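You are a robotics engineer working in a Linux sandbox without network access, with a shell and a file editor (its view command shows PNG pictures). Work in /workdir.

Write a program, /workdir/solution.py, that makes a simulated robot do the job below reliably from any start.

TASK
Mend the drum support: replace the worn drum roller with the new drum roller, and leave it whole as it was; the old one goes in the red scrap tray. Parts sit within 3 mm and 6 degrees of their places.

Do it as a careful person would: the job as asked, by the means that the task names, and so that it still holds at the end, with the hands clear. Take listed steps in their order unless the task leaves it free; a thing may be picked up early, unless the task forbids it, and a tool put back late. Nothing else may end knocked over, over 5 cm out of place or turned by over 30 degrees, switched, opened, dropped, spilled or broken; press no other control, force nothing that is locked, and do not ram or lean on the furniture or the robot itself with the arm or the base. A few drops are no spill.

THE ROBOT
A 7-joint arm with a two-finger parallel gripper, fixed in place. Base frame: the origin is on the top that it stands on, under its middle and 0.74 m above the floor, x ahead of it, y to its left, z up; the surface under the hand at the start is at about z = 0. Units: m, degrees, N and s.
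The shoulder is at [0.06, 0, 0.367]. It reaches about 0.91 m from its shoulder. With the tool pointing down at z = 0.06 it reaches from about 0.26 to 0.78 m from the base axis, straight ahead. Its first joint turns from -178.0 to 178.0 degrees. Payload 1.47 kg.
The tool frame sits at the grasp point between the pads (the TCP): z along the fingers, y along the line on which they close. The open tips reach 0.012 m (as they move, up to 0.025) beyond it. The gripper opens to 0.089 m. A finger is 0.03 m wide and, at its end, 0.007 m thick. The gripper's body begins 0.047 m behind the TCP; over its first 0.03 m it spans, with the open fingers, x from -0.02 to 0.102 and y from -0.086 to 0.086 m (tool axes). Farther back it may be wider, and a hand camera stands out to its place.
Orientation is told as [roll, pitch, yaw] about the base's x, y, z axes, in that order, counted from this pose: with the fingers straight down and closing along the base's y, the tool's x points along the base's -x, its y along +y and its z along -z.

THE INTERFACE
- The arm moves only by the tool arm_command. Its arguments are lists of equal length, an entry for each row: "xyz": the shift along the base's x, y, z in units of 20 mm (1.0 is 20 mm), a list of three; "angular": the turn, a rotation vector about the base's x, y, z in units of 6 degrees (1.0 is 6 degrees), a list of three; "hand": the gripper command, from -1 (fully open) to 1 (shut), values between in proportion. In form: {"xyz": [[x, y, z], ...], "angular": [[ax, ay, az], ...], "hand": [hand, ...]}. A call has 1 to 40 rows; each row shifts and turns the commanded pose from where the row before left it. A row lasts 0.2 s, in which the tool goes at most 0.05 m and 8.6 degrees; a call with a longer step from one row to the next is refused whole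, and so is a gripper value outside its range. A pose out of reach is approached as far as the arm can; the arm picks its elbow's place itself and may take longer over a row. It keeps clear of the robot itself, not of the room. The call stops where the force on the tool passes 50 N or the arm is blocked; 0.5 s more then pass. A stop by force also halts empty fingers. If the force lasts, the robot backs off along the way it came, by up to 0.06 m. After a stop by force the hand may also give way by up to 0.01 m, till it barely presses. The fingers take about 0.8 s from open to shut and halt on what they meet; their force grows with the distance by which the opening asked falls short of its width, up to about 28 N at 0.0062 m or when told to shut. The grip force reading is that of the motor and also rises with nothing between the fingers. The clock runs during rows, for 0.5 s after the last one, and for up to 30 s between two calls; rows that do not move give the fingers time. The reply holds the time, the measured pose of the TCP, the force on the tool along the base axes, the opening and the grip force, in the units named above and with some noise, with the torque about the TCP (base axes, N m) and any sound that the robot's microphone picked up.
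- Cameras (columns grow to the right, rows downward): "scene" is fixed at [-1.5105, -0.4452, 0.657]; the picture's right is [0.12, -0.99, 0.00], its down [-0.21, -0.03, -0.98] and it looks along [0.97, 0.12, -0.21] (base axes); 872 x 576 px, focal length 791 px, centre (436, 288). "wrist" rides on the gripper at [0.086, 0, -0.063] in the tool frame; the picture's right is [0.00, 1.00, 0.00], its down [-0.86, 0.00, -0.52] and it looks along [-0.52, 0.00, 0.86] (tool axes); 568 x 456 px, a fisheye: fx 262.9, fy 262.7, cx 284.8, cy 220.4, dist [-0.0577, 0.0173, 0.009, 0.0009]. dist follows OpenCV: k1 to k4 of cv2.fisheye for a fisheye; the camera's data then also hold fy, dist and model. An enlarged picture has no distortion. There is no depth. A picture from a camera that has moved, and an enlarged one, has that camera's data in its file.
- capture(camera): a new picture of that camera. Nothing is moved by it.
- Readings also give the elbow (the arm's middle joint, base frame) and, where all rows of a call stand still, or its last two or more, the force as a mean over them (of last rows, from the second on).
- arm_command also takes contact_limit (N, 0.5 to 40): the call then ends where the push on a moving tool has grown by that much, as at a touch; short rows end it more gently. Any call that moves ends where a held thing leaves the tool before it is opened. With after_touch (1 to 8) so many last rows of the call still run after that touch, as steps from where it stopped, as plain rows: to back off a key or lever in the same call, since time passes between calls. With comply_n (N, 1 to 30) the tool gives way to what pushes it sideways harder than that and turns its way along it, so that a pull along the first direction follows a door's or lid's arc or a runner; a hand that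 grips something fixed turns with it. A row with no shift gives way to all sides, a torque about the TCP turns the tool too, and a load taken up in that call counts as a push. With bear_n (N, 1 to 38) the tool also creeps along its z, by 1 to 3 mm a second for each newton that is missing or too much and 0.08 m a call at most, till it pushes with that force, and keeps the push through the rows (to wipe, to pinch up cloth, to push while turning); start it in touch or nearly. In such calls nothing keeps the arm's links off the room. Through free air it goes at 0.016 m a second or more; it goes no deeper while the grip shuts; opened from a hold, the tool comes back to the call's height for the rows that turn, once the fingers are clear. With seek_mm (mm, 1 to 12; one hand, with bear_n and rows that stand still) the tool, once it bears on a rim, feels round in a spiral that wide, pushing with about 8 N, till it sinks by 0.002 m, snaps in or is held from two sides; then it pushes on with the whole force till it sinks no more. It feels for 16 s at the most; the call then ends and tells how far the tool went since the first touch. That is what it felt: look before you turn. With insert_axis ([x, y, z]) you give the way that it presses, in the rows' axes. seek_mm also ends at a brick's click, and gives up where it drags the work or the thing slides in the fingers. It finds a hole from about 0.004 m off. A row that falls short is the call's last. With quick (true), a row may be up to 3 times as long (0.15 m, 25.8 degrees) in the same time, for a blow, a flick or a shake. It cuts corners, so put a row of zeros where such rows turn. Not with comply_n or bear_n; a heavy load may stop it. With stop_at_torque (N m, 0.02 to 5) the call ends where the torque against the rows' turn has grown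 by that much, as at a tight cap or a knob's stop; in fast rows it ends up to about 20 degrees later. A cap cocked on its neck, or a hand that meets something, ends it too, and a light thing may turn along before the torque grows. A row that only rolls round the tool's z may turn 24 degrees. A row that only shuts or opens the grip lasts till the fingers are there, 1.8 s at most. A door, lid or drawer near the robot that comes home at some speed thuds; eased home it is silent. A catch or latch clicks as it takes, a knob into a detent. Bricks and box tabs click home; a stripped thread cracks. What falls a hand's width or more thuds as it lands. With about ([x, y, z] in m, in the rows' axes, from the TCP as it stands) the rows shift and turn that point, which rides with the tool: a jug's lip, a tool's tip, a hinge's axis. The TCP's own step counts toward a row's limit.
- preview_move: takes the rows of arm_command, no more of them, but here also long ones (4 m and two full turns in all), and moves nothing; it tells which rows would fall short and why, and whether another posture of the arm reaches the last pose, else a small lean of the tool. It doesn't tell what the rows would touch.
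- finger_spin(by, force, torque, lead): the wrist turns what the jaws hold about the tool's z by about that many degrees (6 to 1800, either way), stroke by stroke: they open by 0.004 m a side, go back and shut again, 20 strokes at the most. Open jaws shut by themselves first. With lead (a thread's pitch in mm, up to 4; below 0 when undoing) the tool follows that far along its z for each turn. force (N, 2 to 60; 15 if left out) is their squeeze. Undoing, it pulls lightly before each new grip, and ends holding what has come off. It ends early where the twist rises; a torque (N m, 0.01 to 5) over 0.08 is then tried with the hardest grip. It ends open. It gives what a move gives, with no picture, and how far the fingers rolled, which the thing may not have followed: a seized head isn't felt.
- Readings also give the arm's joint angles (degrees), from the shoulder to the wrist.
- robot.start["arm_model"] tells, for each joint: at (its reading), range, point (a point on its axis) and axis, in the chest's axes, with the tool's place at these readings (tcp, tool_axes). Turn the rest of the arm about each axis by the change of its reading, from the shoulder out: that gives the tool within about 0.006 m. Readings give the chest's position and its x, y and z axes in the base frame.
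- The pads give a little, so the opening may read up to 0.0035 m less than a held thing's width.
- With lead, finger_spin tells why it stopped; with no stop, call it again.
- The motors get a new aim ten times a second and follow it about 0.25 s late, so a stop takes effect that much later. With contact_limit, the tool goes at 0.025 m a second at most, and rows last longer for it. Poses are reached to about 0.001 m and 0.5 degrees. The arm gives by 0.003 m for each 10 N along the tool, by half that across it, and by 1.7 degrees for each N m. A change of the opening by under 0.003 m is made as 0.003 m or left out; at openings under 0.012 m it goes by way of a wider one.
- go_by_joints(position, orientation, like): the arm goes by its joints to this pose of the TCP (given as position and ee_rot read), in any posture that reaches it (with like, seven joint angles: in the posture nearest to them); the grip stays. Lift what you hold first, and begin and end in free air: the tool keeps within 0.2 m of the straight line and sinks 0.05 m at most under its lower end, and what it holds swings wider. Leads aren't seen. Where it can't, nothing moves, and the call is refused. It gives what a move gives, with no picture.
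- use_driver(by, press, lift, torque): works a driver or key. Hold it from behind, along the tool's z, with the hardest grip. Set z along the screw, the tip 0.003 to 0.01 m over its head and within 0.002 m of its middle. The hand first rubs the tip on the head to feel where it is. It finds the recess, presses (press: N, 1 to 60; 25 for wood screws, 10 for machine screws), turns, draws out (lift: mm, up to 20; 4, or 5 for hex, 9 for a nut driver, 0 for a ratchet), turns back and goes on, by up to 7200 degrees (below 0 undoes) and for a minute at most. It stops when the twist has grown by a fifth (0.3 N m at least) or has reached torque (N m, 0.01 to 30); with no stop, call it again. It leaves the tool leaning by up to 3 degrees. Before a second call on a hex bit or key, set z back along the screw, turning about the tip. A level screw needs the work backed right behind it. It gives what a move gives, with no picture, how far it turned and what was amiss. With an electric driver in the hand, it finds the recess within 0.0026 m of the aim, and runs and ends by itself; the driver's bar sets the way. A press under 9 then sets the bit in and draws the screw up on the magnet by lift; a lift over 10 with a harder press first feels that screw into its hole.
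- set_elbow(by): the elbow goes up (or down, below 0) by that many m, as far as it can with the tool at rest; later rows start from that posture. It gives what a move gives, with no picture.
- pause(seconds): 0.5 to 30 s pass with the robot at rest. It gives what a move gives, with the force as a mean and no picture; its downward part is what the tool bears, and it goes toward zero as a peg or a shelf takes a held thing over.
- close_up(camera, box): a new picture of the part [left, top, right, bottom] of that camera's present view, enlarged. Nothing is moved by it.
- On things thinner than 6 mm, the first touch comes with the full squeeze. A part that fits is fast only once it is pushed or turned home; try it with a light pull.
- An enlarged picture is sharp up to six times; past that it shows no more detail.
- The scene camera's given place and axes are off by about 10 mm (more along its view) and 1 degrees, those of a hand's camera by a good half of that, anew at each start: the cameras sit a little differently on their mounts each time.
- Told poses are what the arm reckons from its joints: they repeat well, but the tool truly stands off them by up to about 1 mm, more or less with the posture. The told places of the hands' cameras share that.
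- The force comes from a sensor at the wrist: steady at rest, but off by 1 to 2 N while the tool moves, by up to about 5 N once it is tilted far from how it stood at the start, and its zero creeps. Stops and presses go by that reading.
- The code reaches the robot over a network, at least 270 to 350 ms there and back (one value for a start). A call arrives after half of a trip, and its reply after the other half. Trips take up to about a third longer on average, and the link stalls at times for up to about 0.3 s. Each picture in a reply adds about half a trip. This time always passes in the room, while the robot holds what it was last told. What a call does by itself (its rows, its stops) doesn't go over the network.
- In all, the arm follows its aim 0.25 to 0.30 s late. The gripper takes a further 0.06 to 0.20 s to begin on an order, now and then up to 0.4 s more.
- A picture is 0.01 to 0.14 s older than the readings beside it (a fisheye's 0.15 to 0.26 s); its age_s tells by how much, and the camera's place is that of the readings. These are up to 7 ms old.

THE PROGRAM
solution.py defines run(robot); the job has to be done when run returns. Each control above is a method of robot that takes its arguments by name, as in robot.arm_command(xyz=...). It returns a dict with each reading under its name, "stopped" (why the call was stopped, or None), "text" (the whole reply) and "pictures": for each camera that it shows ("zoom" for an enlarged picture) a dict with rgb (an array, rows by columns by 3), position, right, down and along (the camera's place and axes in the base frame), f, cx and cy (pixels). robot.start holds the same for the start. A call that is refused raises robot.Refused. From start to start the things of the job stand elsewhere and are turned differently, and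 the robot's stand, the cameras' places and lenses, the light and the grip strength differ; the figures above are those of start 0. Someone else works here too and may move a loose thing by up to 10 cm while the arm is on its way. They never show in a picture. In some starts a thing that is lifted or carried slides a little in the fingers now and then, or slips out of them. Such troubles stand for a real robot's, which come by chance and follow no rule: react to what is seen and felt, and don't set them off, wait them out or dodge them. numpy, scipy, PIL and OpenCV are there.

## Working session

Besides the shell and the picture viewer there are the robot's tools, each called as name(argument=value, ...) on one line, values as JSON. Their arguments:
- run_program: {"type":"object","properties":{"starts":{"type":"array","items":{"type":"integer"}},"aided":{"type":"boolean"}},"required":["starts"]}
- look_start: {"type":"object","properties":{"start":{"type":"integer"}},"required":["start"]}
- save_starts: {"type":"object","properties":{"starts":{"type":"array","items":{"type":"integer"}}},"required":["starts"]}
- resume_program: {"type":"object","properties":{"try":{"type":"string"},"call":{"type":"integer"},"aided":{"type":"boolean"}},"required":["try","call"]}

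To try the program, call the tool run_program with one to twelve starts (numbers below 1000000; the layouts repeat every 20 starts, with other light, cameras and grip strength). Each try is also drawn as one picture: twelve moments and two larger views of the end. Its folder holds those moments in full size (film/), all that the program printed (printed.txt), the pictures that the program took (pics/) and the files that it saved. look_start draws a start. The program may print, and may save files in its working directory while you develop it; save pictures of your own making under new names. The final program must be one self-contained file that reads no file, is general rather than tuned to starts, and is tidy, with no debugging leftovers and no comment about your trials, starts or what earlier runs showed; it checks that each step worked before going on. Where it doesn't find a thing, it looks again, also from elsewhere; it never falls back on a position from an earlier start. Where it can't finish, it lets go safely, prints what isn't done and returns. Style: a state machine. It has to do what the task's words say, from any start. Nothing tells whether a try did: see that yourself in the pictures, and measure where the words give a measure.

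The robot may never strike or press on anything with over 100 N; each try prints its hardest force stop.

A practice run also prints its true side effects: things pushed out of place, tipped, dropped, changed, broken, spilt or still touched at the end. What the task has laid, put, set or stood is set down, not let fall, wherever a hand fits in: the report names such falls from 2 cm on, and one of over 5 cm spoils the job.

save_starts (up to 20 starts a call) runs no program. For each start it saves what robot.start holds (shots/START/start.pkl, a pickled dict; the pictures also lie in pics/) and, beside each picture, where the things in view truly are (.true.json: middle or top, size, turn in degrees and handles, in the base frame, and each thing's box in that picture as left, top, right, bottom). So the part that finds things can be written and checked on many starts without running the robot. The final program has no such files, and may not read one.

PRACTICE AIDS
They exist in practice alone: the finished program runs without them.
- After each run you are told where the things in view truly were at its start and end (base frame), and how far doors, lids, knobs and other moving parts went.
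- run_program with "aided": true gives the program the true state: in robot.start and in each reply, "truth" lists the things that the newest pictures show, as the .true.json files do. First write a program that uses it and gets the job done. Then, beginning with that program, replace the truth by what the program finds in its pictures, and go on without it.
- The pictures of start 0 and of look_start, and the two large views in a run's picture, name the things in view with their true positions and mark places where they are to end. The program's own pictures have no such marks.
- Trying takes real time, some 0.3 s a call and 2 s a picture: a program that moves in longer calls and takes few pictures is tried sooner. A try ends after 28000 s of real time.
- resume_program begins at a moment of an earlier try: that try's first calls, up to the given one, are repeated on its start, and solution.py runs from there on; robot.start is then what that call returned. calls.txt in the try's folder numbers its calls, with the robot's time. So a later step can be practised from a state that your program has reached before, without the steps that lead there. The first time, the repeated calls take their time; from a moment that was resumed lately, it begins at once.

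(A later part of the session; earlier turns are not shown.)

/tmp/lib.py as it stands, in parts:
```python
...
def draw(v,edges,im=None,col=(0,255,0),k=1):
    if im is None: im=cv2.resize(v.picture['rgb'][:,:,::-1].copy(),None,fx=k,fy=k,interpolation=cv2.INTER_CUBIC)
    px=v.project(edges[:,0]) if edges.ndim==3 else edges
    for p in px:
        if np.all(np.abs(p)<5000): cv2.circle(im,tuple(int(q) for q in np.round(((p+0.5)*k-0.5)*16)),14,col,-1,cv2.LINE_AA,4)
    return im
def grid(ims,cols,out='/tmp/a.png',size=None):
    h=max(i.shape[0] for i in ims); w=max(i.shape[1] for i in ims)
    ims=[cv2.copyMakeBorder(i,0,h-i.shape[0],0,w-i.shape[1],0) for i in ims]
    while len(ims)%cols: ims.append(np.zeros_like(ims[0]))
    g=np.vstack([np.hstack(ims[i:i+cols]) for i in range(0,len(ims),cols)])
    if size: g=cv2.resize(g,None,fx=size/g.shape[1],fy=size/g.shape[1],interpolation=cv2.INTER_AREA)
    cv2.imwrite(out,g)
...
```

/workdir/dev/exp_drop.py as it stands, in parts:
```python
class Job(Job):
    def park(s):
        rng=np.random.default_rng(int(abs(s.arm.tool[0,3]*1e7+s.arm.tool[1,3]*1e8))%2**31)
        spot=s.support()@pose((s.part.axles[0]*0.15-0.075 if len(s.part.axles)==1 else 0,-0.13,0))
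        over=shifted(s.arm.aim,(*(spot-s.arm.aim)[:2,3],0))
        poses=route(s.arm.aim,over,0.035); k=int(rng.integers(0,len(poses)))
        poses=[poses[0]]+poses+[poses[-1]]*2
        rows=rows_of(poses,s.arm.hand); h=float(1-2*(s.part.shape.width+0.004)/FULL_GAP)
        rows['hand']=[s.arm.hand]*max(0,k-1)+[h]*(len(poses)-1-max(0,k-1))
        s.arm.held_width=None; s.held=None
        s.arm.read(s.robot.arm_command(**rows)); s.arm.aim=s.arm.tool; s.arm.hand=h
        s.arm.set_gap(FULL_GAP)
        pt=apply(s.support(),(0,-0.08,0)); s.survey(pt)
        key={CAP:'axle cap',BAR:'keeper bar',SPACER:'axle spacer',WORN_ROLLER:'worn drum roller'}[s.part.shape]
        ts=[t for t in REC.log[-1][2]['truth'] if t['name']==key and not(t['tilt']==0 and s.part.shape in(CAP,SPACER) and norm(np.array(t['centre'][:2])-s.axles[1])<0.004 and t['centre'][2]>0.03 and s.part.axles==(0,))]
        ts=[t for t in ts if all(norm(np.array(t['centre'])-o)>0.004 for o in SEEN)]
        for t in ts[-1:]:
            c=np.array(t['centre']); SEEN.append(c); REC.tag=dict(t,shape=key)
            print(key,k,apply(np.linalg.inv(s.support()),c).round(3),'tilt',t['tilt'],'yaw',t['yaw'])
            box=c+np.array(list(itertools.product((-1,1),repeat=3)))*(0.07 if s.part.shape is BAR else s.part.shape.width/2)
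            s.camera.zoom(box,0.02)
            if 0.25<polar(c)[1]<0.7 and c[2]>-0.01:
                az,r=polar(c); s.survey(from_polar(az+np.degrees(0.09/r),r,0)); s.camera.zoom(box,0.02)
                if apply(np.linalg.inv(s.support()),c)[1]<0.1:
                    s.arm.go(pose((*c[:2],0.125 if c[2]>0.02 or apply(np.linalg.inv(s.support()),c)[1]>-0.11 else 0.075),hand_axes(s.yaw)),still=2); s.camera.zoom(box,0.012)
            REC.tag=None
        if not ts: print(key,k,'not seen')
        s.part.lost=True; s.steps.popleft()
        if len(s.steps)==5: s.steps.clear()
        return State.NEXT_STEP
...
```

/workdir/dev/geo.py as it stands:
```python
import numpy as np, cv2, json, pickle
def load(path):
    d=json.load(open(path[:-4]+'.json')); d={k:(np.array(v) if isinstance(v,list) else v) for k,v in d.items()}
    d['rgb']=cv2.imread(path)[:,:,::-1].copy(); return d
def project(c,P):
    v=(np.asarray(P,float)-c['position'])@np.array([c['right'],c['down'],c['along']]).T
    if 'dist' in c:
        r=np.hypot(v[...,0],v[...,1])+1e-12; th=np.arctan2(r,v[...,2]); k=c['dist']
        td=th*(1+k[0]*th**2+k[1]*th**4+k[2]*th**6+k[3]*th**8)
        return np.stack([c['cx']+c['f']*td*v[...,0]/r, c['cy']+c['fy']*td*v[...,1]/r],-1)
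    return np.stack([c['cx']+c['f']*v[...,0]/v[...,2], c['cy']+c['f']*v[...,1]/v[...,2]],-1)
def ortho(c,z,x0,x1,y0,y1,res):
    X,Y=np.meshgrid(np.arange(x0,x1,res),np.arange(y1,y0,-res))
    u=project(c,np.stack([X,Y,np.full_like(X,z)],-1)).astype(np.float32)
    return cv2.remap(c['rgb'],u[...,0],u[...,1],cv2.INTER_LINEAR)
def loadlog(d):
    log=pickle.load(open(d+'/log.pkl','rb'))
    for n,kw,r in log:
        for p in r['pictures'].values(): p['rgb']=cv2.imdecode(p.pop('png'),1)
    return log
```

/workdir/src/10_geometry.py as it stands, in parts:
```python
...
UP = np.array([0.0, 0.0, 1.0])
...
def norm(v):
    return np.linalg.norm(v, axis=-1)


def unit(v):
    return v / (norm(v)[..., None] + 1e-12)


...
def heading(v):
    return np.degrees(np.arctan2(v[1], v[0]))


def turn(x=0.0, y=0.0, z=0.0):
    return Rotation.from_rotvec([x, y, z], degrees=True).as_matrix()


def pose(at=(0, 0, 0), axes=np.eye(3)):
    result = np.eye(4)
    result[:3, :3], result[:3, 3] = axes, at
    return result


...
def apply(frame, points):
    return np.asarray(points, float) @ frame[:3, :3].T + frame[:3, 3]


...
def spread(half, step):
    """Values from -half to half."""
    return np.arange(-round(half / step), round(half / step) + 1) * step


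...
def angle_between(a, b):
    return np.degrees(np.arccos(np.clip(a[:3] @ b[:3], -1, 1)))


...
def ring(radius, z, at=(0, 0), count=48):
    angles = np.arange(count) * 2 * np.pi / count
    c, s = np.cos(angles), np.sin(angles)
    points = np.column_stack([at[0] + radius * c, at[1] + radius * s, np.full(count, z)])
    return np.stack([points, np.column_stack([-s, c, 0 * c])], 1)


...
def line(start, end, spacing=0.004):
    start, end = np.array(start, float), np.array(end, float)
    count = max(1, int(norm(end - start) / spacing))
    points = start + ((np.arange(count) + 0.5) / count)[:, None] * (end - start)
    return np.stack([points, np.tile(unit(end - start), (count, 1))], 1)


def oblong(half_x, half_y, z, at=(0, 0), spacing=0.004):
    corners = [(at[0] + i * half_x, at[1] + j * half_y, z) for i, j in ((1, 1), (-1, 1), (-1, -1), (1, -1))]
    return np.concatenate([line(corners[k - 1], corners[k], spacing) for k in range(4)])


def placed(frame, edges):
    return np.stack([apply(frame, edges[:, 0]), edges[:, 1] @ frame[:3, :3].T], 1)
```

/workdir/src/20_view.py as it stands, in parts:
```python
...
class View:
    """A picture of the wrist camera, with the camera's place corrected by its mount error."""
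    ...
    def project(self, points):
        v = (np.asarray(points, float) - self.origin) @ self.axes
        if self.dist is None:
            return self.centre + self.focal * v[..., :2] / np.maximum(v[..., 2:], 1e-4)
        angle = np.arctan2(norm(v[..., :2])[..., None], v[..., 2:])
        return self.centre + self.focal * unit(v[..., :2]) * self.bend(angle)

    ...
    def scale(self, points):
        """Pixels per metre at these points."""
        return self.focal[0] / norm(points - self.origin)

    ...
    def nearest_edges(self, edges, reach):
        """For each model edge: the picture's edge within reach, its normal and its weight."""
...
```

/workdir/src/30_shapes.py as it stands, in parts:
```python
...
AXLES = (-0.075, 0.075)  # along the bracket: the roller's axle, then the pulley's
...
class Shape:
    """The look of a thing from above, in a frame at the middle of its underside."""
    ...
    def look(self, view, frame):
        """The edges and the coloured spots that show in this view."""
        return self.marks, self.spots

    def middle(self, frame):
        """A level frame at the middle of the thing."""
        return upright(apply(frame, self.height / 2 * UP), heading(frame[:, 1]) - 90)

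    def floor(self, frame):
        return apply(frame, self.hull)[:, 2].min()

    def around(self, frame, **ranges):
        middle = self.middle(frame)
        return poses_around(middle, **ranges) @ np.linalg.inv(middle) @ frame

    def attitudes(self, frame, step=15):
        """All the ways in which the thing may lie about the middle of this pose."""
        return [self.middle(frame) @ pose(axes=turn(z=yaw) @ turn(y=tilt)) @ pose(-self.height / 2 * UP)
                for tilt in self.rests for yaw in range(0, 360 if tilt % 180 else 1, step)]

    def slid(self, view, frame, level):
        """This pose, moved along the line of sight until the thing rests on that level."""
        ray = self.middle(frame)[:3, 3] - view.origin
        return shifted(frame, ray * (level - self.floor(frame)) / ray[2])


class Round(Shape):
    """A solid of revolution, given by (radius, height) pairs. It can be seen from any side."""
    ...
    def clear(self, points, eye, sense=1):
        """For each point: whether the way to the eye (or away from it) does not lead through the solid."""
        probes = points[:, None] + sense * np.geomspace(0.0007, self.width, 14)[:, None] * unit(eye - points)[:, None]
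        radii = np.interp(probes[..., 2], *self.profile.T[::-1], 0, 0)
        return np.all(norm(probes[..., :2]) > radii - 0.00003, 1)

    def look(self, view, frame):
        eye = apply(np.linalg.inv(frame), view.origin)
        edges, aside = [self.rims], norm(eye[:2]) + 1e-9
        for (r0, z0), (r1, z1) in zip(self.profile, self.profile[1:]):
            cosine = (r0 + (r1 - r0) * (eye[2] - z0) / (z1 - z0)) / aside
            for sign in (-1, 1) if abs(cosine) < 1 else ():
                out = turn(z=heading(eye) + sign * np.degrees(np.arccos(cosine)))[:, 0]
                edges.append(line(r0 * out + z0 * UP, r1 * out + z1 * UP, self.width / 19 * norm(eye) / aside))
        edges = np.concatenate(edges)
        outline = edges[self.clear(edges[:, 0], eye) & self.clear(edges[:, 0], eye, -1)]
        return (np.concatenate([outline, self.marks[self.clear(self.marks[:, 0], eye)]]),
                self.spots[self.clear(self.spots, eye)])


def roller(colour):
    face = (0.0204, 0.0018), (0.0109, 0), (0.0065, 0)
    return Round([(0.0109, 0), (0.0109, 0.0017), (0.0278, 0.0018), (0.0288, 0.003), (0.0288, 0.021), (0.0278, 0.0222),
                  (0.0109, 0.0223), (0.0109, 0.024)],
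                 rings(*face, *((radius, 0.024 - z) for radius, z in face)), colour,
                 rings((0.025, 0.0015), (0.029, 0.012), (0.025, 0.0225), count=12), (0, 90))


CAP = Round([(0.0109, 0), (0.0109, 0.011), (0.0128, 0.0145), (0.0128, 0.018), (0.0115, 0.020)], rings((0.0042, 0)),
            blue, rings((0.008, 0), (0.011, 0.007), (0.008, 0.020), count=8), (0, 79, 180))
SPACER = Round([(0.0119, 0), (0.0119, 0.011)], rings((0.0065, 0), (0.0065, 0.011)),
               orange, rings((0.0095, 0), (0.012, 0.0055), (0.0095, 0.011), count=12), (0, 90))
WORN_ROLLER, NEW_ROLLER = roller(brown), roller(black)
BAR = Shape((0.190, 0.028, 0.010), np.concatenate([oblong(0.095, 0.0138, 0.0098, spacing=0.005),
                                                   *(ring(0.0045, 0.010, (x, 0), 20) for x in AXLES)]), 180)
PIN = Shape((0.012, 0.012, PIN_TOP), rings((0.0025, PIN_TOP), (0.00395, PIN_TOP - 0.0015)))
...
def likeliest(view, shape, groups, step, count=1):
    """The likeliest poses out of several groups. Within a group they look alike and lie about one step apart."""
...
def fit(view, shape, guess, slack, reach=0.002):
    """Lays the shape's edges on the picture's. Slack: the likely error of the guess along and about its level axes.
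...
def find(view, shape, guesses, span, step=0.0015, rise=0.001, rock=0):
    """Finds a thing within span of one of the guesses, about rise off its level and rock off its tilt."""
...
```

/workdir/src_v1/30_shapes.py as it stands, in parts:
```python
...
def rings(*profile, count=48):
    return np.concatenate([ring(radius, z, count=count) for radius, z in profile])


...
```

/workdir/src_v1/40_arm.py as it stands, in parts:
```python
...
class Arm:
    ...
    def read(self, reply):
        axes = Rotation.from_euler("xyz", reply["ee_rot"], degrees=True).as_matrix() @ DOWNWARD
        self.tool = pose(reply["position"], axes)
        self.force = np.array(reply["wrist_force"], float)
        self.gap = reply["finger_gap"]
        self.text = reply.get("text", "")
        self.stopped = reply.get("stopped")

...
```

```bash
cd /workdir && cat > /tmp/prof2.py <<'E'
exec(open('/tmp/lib.py').read())
D,T=pickle.load(open('/tmp/data.pkl','rb'))
names=sys.argv[1:]
for name in names:
    sh=globals()[name]; rows={}; qs=[]; dz=[]
    items=[(View(p,t,m),fr,False) for p,t,m,fr,_ in D[name][::2 if name=='CAP' else 1]]
    key={'CAP':'axle cap','SPACER':'axle spacer'}.get(name)
    for p,t,m,tag,lab in T:
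        if tag['shape']==key and tag['tilt'] in(79,80,180,90) and np.linalg.norm(p['position']-tag['centre'])<0.2:
            v=View(p,t,m); g=pose(np.array(tag['centre'])-sh.height/2*UP)
            fr,q=find(v,sh,[sh.slid(v,a,0) for a in sh.attitudes(g)],0.003,rise=0.0001,rock=6); print(lab,tag['tilt'],round(angle_between(fr[:,2],UP),1),round(q,2),((sh.middle(fr)[:3,3]-tag['centre'])*1000).round(1))
            items+= [(v,fr,True)]*3
    for v,fr,lying in items:
        if not lying:
            f2,q2=fit(v,sh,fr,np.array([.002,.002,.0015,0,0,1 if sh.period else 0])); dz.append(f2[2,3]-fr[2,3]); qs.append(q2)
            fr,q=fit(v,sh,fr,np.array([.002,.002,0,0,0,1 if sh.period else 0]))
        e,_=sh.look(v,fr); tg,nr,w=v.nearest_edges(placed(fr,e),0.0008)
        P=e[:,0]; px=v.project(apply(fr,P)); res=np.sum((tg-px)*nr,1)
        if name=='BAR':
            hole=np.abs(P[:,1])<0.0046; hole&=np.abs(P[:,0])<0.09
            out=np.where(hole[:,None],unit((P-np.sign(P[:,:1])*[0.075,0,0])*[1,1,0]),np.where(np.abs(P[:,:1])>0.0949,np.sign(P[:,:1])*[1,0,0],np.sign(P[:,1:2])*[0,1,0]))
            keys=['hole' if h else ('end' if abs(p[0])>0.0949 else 'side') for h,p in zip(hole,P)]
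        else:
            out=unit(P*[1,1,0]); keys=[('ring',round(float(norm(p[:2]))*1000,1),round(p[2]*1000,1)) if abs(t[2])<1e-6 else ('side',round(float(norm(p[:2]))*1000),0) for p,t in e]
        Jr=np.sum((v.project(apply(fr,P+1e-3*out))-px)*nr,1); Jz=np.sum((v.project(apply(fr,P+1e-3*UP))-px)*nr,1); sc=v.scale(fr[:3,3])*1e-3
        for k,a,b,r,ww in zip(keys,Jr,Jz,res,w):
            rows.setdefault(k,[]).append((a/sc,b/sc,r/sc,ww))
    print(name,'q',np.percentile(qs,[0,10,50]).round(2),'dz',np.round(np.percentile(dz,[0,10,50,90,100])*1000,1))
    for k in sorted(rows):
        A=np.array(rows[k])
        if len(A)<30: continue
        x=least_squares(lambda x:np.r_[A[:,3]*(A[:,:2]@x-A[:,2]),0.3*x],np.zeros(2),loss='cauchy',f_scale=0.15).x
        print('  ',k,len(A),'dr,dz',x.round(2),'w',A[:,3].mean().round(2),'inl',np.mean(A[:,3]*(abs(A[:,:2]@x-A[:,2])<0.25)).round(2))
E
time python /tmp/prof2.py CAP SPACER WORN_ROLLER NEW_ROLLER BAR
```

```text
0 32 80 87.8 0.59 [3.2 0.2 0.6]
2 32 79 77.9 0.88 [-0.  -0.4  0.8]
2 52 79 72.7 0.51 [-0.6 -0.5  0.8]
3 32 180 178.5 0.96 [0.2 0.  0.7]
3 54 79 79.0 0.87 [-0.4  0.6  0.7]
6 52 79 81.5 0.49 [-2.2  0.2  0.8]
7 52 79 78.5 0.94 [0.7 1.5 0.8]
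CAP q [0.69 0.77 0.86] dz [1.3 1.5 2.  2.4 2.8]
   ('ring', 4.2, np.float64(0.0)) 288 dr,dz [ 0.06 -0.04] w 1.0 inl 0.99
   ('ring', 10.9, np.float64(0.0)) 2025 dr,dz [0.11 0.06] w 0.83 inl 0.62
   ('ring', 11.5, np.float64(20.0)) 1348 dr,dz [ 0.23 -0.11] w 0.92 inl 0.64
   ('ring', 12.8, np.float64(14.5)) 686 dr,dz [ 0.13 -0.43] w 0.96 inl 0.69
   ('ring', 12.8, np.float64(18.0)) 1079 dr,dz [0.1  0.42] w 0.99 inl 0.85
   ('side', 11, 0) 500 dr,dz [ 0.05 -0.01] w 0.85 inl 0.72
   ('side', 12, 0) 166 dr,dz [0.41 0.05] w 0.92 inl 0.68
   ('side', 13, 0) 172 dr,dz [0.08 0.  ] w 0.94 inl 0.86
4 92 90 90.2 0.48 [-1.3 -1.6  0.9]
SPACER q [0.72 0.76 0.88] dz [0.9 1.  1.4 1.8 2.2]
   ('ring', 6.5, np.float64(0.0)) 96 dr,dz [-0.04 -0.46] w 0.83 inl 0.52
   ('ring', 6.5, np.float64(11.0)) 1280 dr,dz [0.   0.04] w 0.91 inl 0.83
   ('ring', 11.9, np.float64(0.0)) 1249 dr,dz [ 0.13 -0.35] w 0.93 inl 0.82
   ('ring', 11.9, np.float64(11.0)) 1451 dr,dz [ 0.11 -0.01] w 0.93 inl 0.86
   ('side', 12, 0) 392 dr,dz [0.09 0.  ] w 0.93 inl 0.83
WORN_ROLLER q [0.45 0.5  0.58] dz [0.6 1.1 3.2 4.1 4.7]
   ('ring', 6.5, np.float64(24.0)) 640 dr,dz [-0.07 -0.01] w 0.88 inl 0.79
   ('ring', 10.9, np.float64(24.0)) 640 dr,dz [0.09 0.  ] w 0.91 inl 0.87
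   ('ring', 20.4, np.float64(22.2)) 640 dr,dz [0.22 0.24] w 0.87 inl 0.67
   ('ring', 27.8, np.float64(22.2)) 266 dr,dz [-0.29  0.24] w 0.39 inl 0.16
   ('ring', 28.8, np.float64(3.0)) 490 dr,dz [ 0.2  -1.47] w 0.78 inl 0.47
   ('ring', 28.8, np.float64(21.0)) 549 dr,dz [ 0.44 -0.36] w 0.58 inl 0.24
   ('side', 28, 0) 36 dr,dz [-0.12 -0.1 ] w 0.39 inl 0.19
   ('side', 29, 0) 108 dr,dz [0.2 0. ] w 0.98 inl 0.8
NEW_ROLLER q [0.55 0.6  0.7 ] dz [1.3 1.4 2.4 2.7 3.1]
   ('ring', 6.5, np.float64(24.0)) 672 dr,dz [-0.06  0.11] w 0.88 inl 0.78
   ('ring', 10.9, np.float64(24.0)) 672 dr,dz [0.02 0.05] w 0.94 inl 0.88
   ('ring', 20.4, np.float64(22.2)) 672 dr,dz [0.35 0.3 ] w 0.98 inl 0.92
   ('ring', 27.8, np.float64(22.2)) 132 dr,dz [-0.27  0.13] w 0.27 inl 0.13
   ('ring', 28.8, np.float64(3.0)) 452 dr,dz [ 0.07 -1.96] w 0.86 inl 0.78
   ('ring', 28.8, np.float64(21.0)) 746 dr,dz [0.14 1.75] w 0.61 inl 0.5
   ('side', 29, 0) 84 dr,dz [0.09 0.  ] w 0.97 inl 0.87
BAR q [0.63 0.71 0.77] dz [-1.2 -0.4 -0.1  0.3  0.8]
   end 450 dr,dz [-0.06  0.06] w 0.97 inl 0.67
   hole 1800 dr,dz [ 0.16 -0.09] w 0.97 inl 0.51
   side 3420 dr,dz [ 0.11 -0.29] w 0.99 inl 0.81
real	0m12.157s
user	0m11.813s
sys	0m0.504s
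```

```bash
cd /workdir && python - <<'E'
s=open('src/30_shapes.py').read()
a=s.index('def roller'); b=s.index('PIN = ')
s=s[:a]+'''def roller(colour):
    faces = rings(*((radius, 0.012 + side * half) for side in (-1, 1)
                    for radius, half in ((0.0207, 0.0105), (0.011, 0.012), (0.00645, 0.012))))
    return Round([(0.011, 0), (0.011, 0.0014), (0.029, 0.0015), (0.029, 0.0225), (0.011, 0.0226), (0.011, 0.024)],
                 faces, colour, rings((0.025, 0.001), (0.029, 0.012), (0.025, 0.023), count=12), (0, 90))


CAP = Round([(0.011, 0), (0.011, 0.0105), (0.013, 0.014), (0.013, 0.0185), (0.0118, 0.020)], rings((0.00425, 0)),
            blue, rings((0.008, 0), (0.011, 0.007), (0.008, 0.020), count=8), (0, 79, 180))
SPACER = Round([(0.012, 0), (0.012, 0.011)], rings((0.0065, 0), (0.0065, 0.011)),
               orange, rings((0.0095, 0), (0.012, 0.0055), (0.0095, 0.011), count=12), (0, 90))
WORN_ROLLER, NEW_ROLLER = roller(brown), roller(black)
BAR = Shape((0.190, 0.028, 0.010), np.concatenate([oblong(0.095, 0.0139, 0.0097, spacing=0.005),
                                                   *(ring(0.0046, 0.010, (x, 0), 20) for x in AXLES)]), 180)
'''+s[b:]
open('src/30_shapes.py','w').write(s)
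E
python /tmp/prof2.py CAP SPACER WORN_ROLLER NEW_ROLLER BAR
```

```text
0 32 80 80.5 0.47 [0.5 0.4 0.6]
2 32 79 78.9 0.95 [-0.  -0.4  0.8]
2 52 79 72.6 0.48 [-0.5 -0.4  0.7]
3 32 180 179.3 0.97 [-0.4 -0.3  0. ]
3 54 79 79.4 0.96 [-0.4  0.6  0.6]
6 52 79 79.1 0.64 [0.7 0.6 0.7]
7 52 79 78.4 0.98 [0.7 1.4 0.7]
CAP q [0.69 0.76 0.87] dz [-0.2 -0.1  0.4  0.7  0.9]
   ('ring', 4.2, np.float64(0.0)) 279 dr,dz [ 0.01 -0.02] w 1.0 inl 0.99
   ('ring', 11.0, np.float64(0.0)) 2015 dr,dz [0.06 0.04] w 0.85 inl 0.78
   ('ring', 11.8, np.float64(20.0)) 1097 dr,dz [ 0.12 -0.06] w 0.95 inl 0.89
   ('ring', 13.0, np.float64(14.0)) 687 dr,dz [-0.03 -0.16] w 0.97 inl 0.77
   ('ring', 13.0, np.float64(18.5)) 1360 dr,dz [-0.12  0.27] w 0.99 inl 0.96
   ('side', 11, 0) 435 dr,dz [-0.04  0.77] w 0.97 inl 0.92
   ('side', 12, 0) 183 dr,dz [-0.06  0.27] w 0.97 inl 0.83
   ('side', 13, 0) 216 dr,dz [-0.1  0. ] w 1.0 inl 0.93
4 92 90 90.2 0.47 [-1.3 -1.6  1. ]
SPACER q [0.72 0.76 0.88] dz [0.  0.2 0.6 0.9 1.3]
   ('ring', 6.5, np.float64(0.0)) 96 dr,dz [ 0.08 -0.44] w 0.84 inl 0.54
   ('ring', 6.5, np.float64(11.0)) 1280 dr,dz [0.   0.09] w 0.91 inl 0.82
   ('ring', 12.0, np.float64(0.0)) 1246 dr,dz [ 0.03 -0.29] w 0.93 inl 0.81
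   ('ring', 12.0, np.float64(11.0)) 1451 dr,dz [0.01 0.05] w 0.93 inl 0.86
   ('side', 12, 0) 384 dr,dz [-0.01  0.  ] w 0.92 inl 0.83
WORN_ROLLER q [0.7  0.75 0.82] dz [0.1 0.3 0.8 1.  1.1]
   ('ring', 6.4, np.float64(24.0)) 120 dr,dz [-0.    0.01] w 0.93 inl 0.84
   ('ring', 6.5, np.float64(24.0)) 520 dr,dz [-0.02 -0.01] w 0.87 inl 0.77
   ('ring', 11.0, np.float64(24.0)) 640 dr,dz [ 0.   -0.02] w 0.91 inl 0.87
   ('ring', 20.7, np.float64(22.5)) 640 dr,dz [0.09 0.38] w 0.87 inl 0.59
   ('ring', 29.0, np.float64(1.5)) 488 dr,dz [-0.03 -0.71] w 0.88 inl 0.74
   ('ring', 29.0, np.float64(22.5)) 747 dr,dz [0.01 0.47] w 0.96 inl 0.92
   ('side', 29, 0) 130 dr,dz [0.02 0.  ] w 0.98 inl 0.91
NEW_ROLLER q [0.72 0.85 0.9 ] dz [-0.4 -0.   0.3  0.6  1.1]
   ('ring', 6.4, np.float64(24.0)) 126 dr,dz [0.01 0.09] w 0.94 inl 0.79
   ('ring', 6.5, np.float64(24.0)) 546 dr,dz [-0.01  0.03] w 0.87 inl 0.76
   ('ring', 11.0, np.float64(24.0)) 672 dr,dz [-0.06 -0.05] w 0.94 inl 0.87
   ('ring', 20.7, np.float64(22.5)) 672 dr,dz [ 0.07 -0.15] w 0.98 inl 0.92
   ('ring', 29.0, np.float64(1.5)) 451 dr,dz [-0.06 -0.62] w 0.95 inl 0.93
   ('ring', 29.0, np.float64(22.5)) 846 dr,dz [-0.08  0.5 ] w 0.98 inl 0.97
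   ('side', 29, 0) 102 dr,dz [-0.06  0.  ] w 0.97 inl 0.89
BAR q [0.71 0.78 0.83] dz [-1.2 -0.4 -0.1  0.3  0.5]
   end 450 dr,dz [-0.07  0.1 ] w 0.98 inl 0.73
   hole 1620 dr,dz [ 0.13 -0.1 ] w 0.97 inl 0.54
   side 3600 dr,dz [ 0.05 -0.38] w 0.99 inl 0.83
```

```bash
cd /workdir && python - <<'E'
s=open('src/30_shapes.py').read()
s=s.replace("((0.0207, 0.0105), (0.011, 0.012), (0.00645, 0.012))","((0.0207, 0.0107), (0.011, 0.012), (0.0065, 0.012))")
s=s.replace("[(0.011, 0), (0.011, 0.0014), (0.029, 0.0015), (0.029, 0.0225), (0.011, 0.0226), (0.011, 0.024)]","[(0.011, 0), (0.011, 0.0009), (0.029, 0.001), (0.029, 0.023), (0.011, 0.0231), (0.011, 0.024)]")
s=s.replace("(0.013, 0.014), (0.013, 0.0185), (0.0118, 0.020)","(0.01295, 0.014), (0.01295, 0.0186), (0.0119, 0.020)")
s=s.replace("rings((0.025, 0.001), (0.029, 0.012), (0.025, 0.023), count=12)","rings((0.025, 0.0005), (0.029, 0.012), (0.025, 0.0235), count=12)")
open('src/30_shapes.py','w').write(s)
E
cat > /tmp/t.py <<'E'
exec(open('/tmp/lib.py').read())
import time
D,T=pickle.load(open('/tmp/data.pkl','rb')); ims=[]
for p,t,m,tag,lab in T:
    sh={'axle cap':CAP,'axle spacer':SPACER}.get(tag['shape'])
    if sh and tag['tilt']>5 and np.linalg.norm(p['position']-tag['centre'])<0.2:
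        v=View(p,t,m); g=pose(np.array(tag['centre'])-sh.height/2*UP); t0=time.time()
        fr,q=find(v,sh,[sh.slid(v,a,tag['foot_top_z'][0]) for a in sh.attitudes(g)],0.009,rise=0.0015,rock=6)
        im=draw(v,placed(fr,sh.look(v,fr)[0])); cv2.putText(im,'%s %.2f t%.0f %.1fs'%(lab,q,angle_between(fr[:,2],UP),time.time()-t0),(5,30),0,1,(0,255,255),2); ims.append(im); print(lab,tag['foot_top_z'],im.shape)
grid(ims,5,size=1500)
E
python /tmp/t.py
```

```text
0 32 [-0.007, 0.031] (568, 568, 3)
2 32 [-0.007, 0.031] (568, 568, 3)
2 52 [-0.007, 0.031] (568, 568, 3)
3 32 [0.0, 0.02] (568, 568, 3)
3 54 [-0.007, 0.031] (568, 568, 3)
4 92 [-0.005, 0.027] (568, 568, 3)
5 52 [0.008, 0.041] (568, 568, 3)
6 52 [-0.007, 0.031] (568, 568, 3)
7 52 [-0.007, 0.031] (568, 568, 3)
```

View /tmp/a.png

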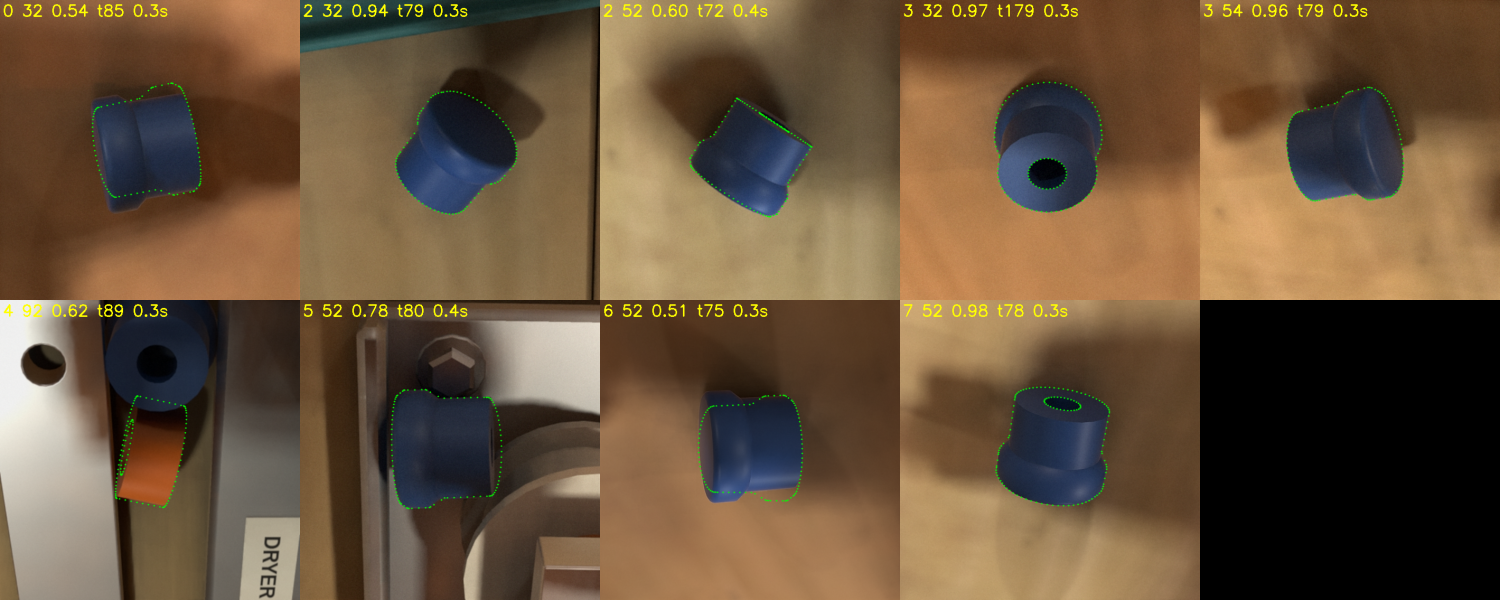

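```bash
cd /workdir && python - <<'E'
s=open('src/30_shapes.py').read()
old=s[s.index("        edges, aside = [self.rims]"):s.index("def roller")]
new='''        edges, spacing = [self.rims], self.width / 20
        for (r0, z0), (r1, z1) in zip(self.profile, self.profile[1:]):
            cosine = (r0 + (r1 - r0) * (eye[2] - z0) / (z1 - z0)) / (norm(eye[:2]) + 1e-9)
            for sign in (-1, 1) if abs(cosine) < 1 else ():
                out = turn(z=heading(eye) + sign * np.degrees(np.arccos(cosine)))[:, 0]
                edges.append(line(r0 * out + z0 * UP, r1 * out + z1 * UP, spacing))
        edges = np.concatenate(edges)
        outline = edges[self.clear(edges[:, 0], eye) & self.clear(edges[:, 0], eye, -1)]
        edges = np.concatenate([outline, self.marks[self.clear(self.marks[:, 0], eye)]])
        # Foreshortened edges are thinned out, so that they do not outweigh the others.
        seen = norm(np.cross(edges[:, 1], unit(edges[:, 0] - eye)))
        edges = edges[np.diff(np.cumsum(seen).astype(int), prepend=0) > 0]
        return edges, self.spots[self.clear(self.spots, eye)]


'''
s=s.replace(old,new)
open('src/30_shapes.py','w').write(s)
E
cat > /tmp/t.py <<'E'
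exec(open('/tmp/lib.py').read())
import time
D,T=pickle.load(open('/tmp/data.pkl','rb')); ims=[]
for p,t,m,tag,lab in T:
    sh={'axle cap':CAP,'axle spacer':SPACER,'worn drum roller':WORN_ROLLER}.get(tag['shape'])
    if sh:
        v=View(p,t,m); g=pose(np.array(tag['centre'])-sh.height/2*UP); t0=time.time()
        near=np.linalg.norm(p['position']-tag['centre'])<0.2
        A=sh.attitudes(g); true=sh.middle(g)@pose(axes=turn(y=tag['tilt']))@pose(-sh.height/2*UP); lv=sh.floor(true)
        fr,q=find(v,sh,[sh.slid(v,a,l) for a in A for l in ((lv,) if near else (0.002,0.045))],0.009,rise=0.0015 if near else 0.01,rock=6)
        f0,q0=find(v,sh,[sh.slid(v,g,lv)],0.009,rise=0.0015)
        tl=angle_between(fr[:,2],UP)
        print(lab,tag['shape'][-6:],'near' if near else 'far ','tilt',tag['tilt'],round(tl),'yaw',round(heading(fr[:,2])) if 30<tl<150 else '','q %.2f'%q,'upright %.2f'%q0,((sh.middle(fr)[:3,3]-tag['centre'])*1000).round(0),'%.1fs'%(time.time()-t0))
        if q<0.7 and tag['tilt']>30:
            im=draw(v,placed(fr,sh.look(v,fr)[0])); cv2.putText(im,'%s %.2f t%.0f'%(lab,q,tl),(5,30),0,1,(0,255,255),2); ims.append(im)
grid(ims,4,size=1400)
E
python /tmp/t.py
```

```text
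0 27 le cap far  tilt 80 80 yaw 110 q 0.97 upright 0.34 [ 2. -1. -1.] 0.5s
0 30 le cap far  tilt 80 80 yaw 110 q 0.89 upright 0.34 [1. 0. 2.] 0.5s
0 32 le cap near tilt 80 83 yaw 112 q 0.91 upright 0.27 [3. 1. 5.] 0.4s
0 49 le cap far  tilt 0 1 yaw  q 0.93 upright 0.89 [ 0.  0. -2.] 0.4s
0 52 le cap far  tilt 0 8 yaw  q 0.99 upright 0.84 [ 1. -2. -2.] 0.4s
0 54 le cap near tilt 0 1 yaw  q 0.85 upright 0.89 [ 0. -0.  1.] 0.4s
0 89 spacer far  tilt 0 0 yaw  q 0.90 upright 0.91 [2. 1. 6.] 0.4s
0 92 spacer far  tilt 0 1 yaw  q 0.83 upright 0.83 [ 1. -1.  0.] 0.4s
0 94 spacer near tilt 0 1 yaw  q 0.97 upright 0.96 [1. 0. 2.] 0.3s
0 111 roller far  tilt 0 0 yaw  q 0.76 upright 0.76 [ 0. -0. -1.] 0.4s
0 114 roller far  tilt 0 0 yaw  q 0.89 upright 0.86 [ 1.  0. -0.] 0.4s
0 116 roller near tilt 0 0 yaw  q 0.73 upright 0.73 [0. 0. 0.] 0.4s
1 27 le cap far  tilt 0 1 yaw  q 0.93 upright 0.85 [ 0. -1. -2.] 0.4s
1 30 le cap far  tilt 0 0 yaw  q 0.98 upright 0.98 [ 1. -0. -0.] 0.4s
1 32 le cap near tilt 0 0 yaw  q 0.92 upright 0.90 [ 1. -1.  2.] 0.4s
1 47 le cap far  tilt 0 4 yaw  q 0.95 upright 0.93 [-2.  0. -5.] 0.4s
1 50 le cap far  tilt 0 8 yaw  q 0.87 upright 0.81 [-1. -1. -2.] 0.4s
1 52 le cap near tilt 0 0 yaw  q 0.90 upright 0.91 [ 1. -1.  2.] 0.4s
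2 27 le cap far  tilt 79 78 yaw -37 q 0.95 upright 0.30 [-1. -1.  0.] 0.4s
2 30 le cap far  tilt 79 77 yaw -37 q 0.97 upright 0.33 [-0. -3. -8.] 0.4s
2 32 le cap near tilt 79 79 yaw -37 q 0.96 upright 0.34 [-0. -0.  0.] 0.3s
2 47 le cap far  tilt 79 78 yaw 143 q 0.94 upright 0.32 [-1. -1.  2.] 0.4s
2 50 le cap far  tilt 79 79 yaw 144 q 0.98 upright 0.36 [-0. -0.  6.] 0.4s
2 52 le cap near tilt 79 75 yaw -120 q 0.52 upright 0.35 [ 3. -1. 10.] 0.4s
2 87 spacer far  tilt 0 1 yaw  q 0.89 upright 0.53 [-1. -1.  1.] 0.3s
2 90 spacer far  tilt 0 1 yaw  q 0.90 upright 0.88 [-1. -1.  1.] 0.4s
2 92 spacer near tilt 0 1 yaw  q 0.82 upright 0.83 [ 1. -0.  2.] 0.3s
2 107 roller far  tilt 0 1 yaw  q 0.81 upright 0.79 [-0. -1. -0.] 0.5s
2 110 roller far  tilt 0 0 yaw  q 0.82 upright 0.82 [-0. -1. -1.] 0.5s
2 112 roller near tilt 0 0 yaw  q 0.86 upright 0.85 [-0. -1.  0.] 0.4s
3 27 le cap far  tilt 180 178 yaw  q 0.96 upright 0.44 [-0. -2.  1.] 0.4s
3 30 le cap far  tilt 180 180 yaw  q 0.99 upright 0.57 [ 1. -1. -5.] 0.4s
3 32 le cap near tilt 180 179 yaw  q 0.97 upright 0.53 [-0. -0.  1.] 0.4s
3 49 le cap far  tilt 79 79 yaw -41 q 0.96 upright 0.39 [ 0. -0.  2.] 0.5s
3 52 le cap far  tilt 79 77 yaw -41 q 0.88 upright 0.32 [-0.  0.  2.] 0.5s
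3 54 le cap near tilt 79 79 yaw -41 q 0.97 upright 0.29 [-1.  0. -0.] 0.4s
4 27 le cap far  tilt 0 1 yaw  q 0.97 upright 0.96 [ 1. -0. -2.] 0.4s
4 30 le cap far  tilt 0 1 yaw  q 0.89 upright 0.92 [ 2. -1. -2.] 0.4s
4 32 le cap near tilt 0 1 yaw  q 0.80 upright 0.80 [4. 3. 5.] 0.4s
4 47 le cap far  tilt 0 27 yaw  q 0.92 upright 0.87 [ 2. -2.  3.] 0.4s
4 50 le cap far  tilt 0 5 yaw  q 0.88 upright 0.84 [ 3. -4. -9.] 0.5s
4 52 le cap near tilt 0 1 yaw  q 0.77 upright 0.79 [2. 1. 1.] 0.4s
4 87 spacer far  tilt 90 89 yaw -59 q 0.83 upright 0.29 [-0. -0. 28.] 0.4s
4 90 spacer far  tilt 90 82 yaw 122 q 0.61 upright 0.31 [  3.  -9. -28.] 0.4s
4 92 spacer near tilt 90 90 yaw 118 q 0.56 upright 0.24 [-1. -1.  4.] 0.4s
4 107 roller far  tilt 0 0 yaw  q 0.79 upright 0.81 [ 0. -0. -0.] 0.5s
4 110 roller far  tilt 0 1 yaw  q 0.66 upright 0.74 [ 1. -1. -0.] 0.5s
4 112 roller near tilt 0 0 yaw  q 0.82 upright 0.84 [ 0.  0. -0.] 0.4s
5 27 le cap far  tilt 0 0 yaw  q 0.99 upright 0.97 [ 0. -1.  0.] 0.4s
5 30 le cap far  tilt 0 9 yaw  q 0.89 upright 0.81 [ 1. -2. -2.] 0.4s
5 32 le cap near tilt 0 0 yaw  q 0.87 upright 0.83 [2. 0. 3.] 0.4s
5 47 le cap far  tilt 96 76 yaw 92 q 0.42 upright 0.39 [-5. -7. 50.] 0.5s
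5 50 le cap far  tilt 96 75 yaw -74 q 0.61 upright 0.34 [  3. -10. -27.] 0.4s
5 52 le cap near tilt 96 84 yaw 101 q 0.73 upright 0.39 [0. 1. 1.] 0.4s
5 102 roller far  tilt 12 13 yaw  q 0.80 upright 0.44 [ 1. -1.  1.] 0.5s
5 105 roller far  tilt 12 13 yaw  q 0.87 upright 0.45 [ 1. -0.  0.] 0.5s
5 107 roller near tilt 12 13 yaw  q 0.89 upright 0.38 [1. 0. 0.] 0.4s
6 27 le cap far  tilt 0 4 yaw  q 0.90 upright 0.74 [-0. -3. -7.] 0.4s
6 30 le cap far  tilt 0 1 yaw  q 0.88 upright 0.90 [-1. -1. -2.] 0.4s
6 32 le cap near tilt 0 0 yaw  q 0.91 upright 0.93 [ 1. -0.  1.] 0.4s
6 47 le cap far  tilt 79 72 yaw 60 q 0.76 upright 0.31 [ 1. -4. 10.] 0.4s
6 50 le cap far  tilt 79 78 yaw 62 q 1.00 upright 0.28 [ 0.  0. -1.] 0.5s
6 52 le cap near tilt 79 82 yaw -104 q 0.55 upright 0.24 [-2.  0.  2.] 0.4s
7 27 le cap far  tilt 0 0 yaw  q 1.00 upright 1.00 [ 2.  2. -1.] 0.4s
7 30 le cap far  tilt 0 0 yaw  q 0.94 upright 0.95 [3. 2. 0.] 0.4s
7 32 le cap near tilt 0 0 yaw  q 0.94 upright 0.91 [2. 2. 1.] 0.4s
7 47 le cap far  tilt 79 79 yaw -130 q 0.93 upright 0.29 [ 2. -0.  0.] 0.4s
7 50 le cap far  tilt 79 79 yaw -129 q 0.67 upright 0.26 [ 1.  9. 29.] 0.5s
7 52 le cap near tilt 79 78 yaw -130 q 0.98 upright 0.39 [1. 1. 0.] 0.4s
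```

```bash
cd /workdir && cat > /tmp/t.py <<'E'
exec(open('/tmp/lib.py').read())
D,T=pickle.load(open('/tmp/data.pkl','rb')); ims=[]
for p,t,m,tag,lab in T:
    if lab in('2 52','6 52','0 32','7 50'):
        sh=CAP; yaw={'2':144,'6':62,'0':110,'7':-130}[lab[0]]
        v=View(p,t,m); g=pose(np.array(tag['centre'])-sh.height/2*UP)
        true=sh.middle(g)@pose(axes=turn(z=yaw)@turn(y=79))@pose(-sh.height/2*UP)
        A=[sh.slid(v,a,0) for a in sh.attitudes(g)]
        groups=[sh.around(a,x=spread(.009,.0015),y=spread(.009,.0015)) for a in A]
        st=likeliest(v,sh,groups,0.0015,6)
        print(lab,[(round(heading(s[:,2])),round(fit(v,sh,s,np.array([.003,.003,.0015,6,6,6]))[1],2)) for s in st])
        fr,q=find(v,sh,[true],0.004,rise=0.0015,rock=6); print('  true',q,heading(fr[:,2]))
        ims.append(draw(v,placed(fr,sh.look(v,fr)[0])))
grid(ims,4,size=1600)
E
python /tmp/t.py
```

```text
0 32 [(105, np.float64(0.48)), (120, np.float64(0.91)), (-150, np.float64(0.39)), (-165, np.float64(0.38)), (-60, np.float64(0.53)), (30, np.float64(0.35))]
  true 0.47414256504603797 110.13923378202513
2 52 [(45, np.float64(0.45)), (150, np.float64(0.53)), (135, np.float64(0.45)), (-135, np.float64(0.45)), (0, np.float64(0.34)), (-120, np.float64(0.51))]
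  true 0.3969268798828125 141.70908167944927
6 52 [(-105, np.float64(0.55)), (60, np.float64(0.49)), (165, np.float64(0.33)), (150, np.float64(0.17)), (0, np.float64(0.29)), (-90, np.float64(0.41))]
  true 0.4895262188381619 62.20772445496751
7 50 [(-135, np.float64(0.91)), (-120, np.float64(0.91)), (0, np.float64(0.31)), (135, np.float64(0.39)), (-45, np.float64(0.62)), (-30, np.float64(0.46))]
  true 0.9117647058823529 -129.78563139937165
```

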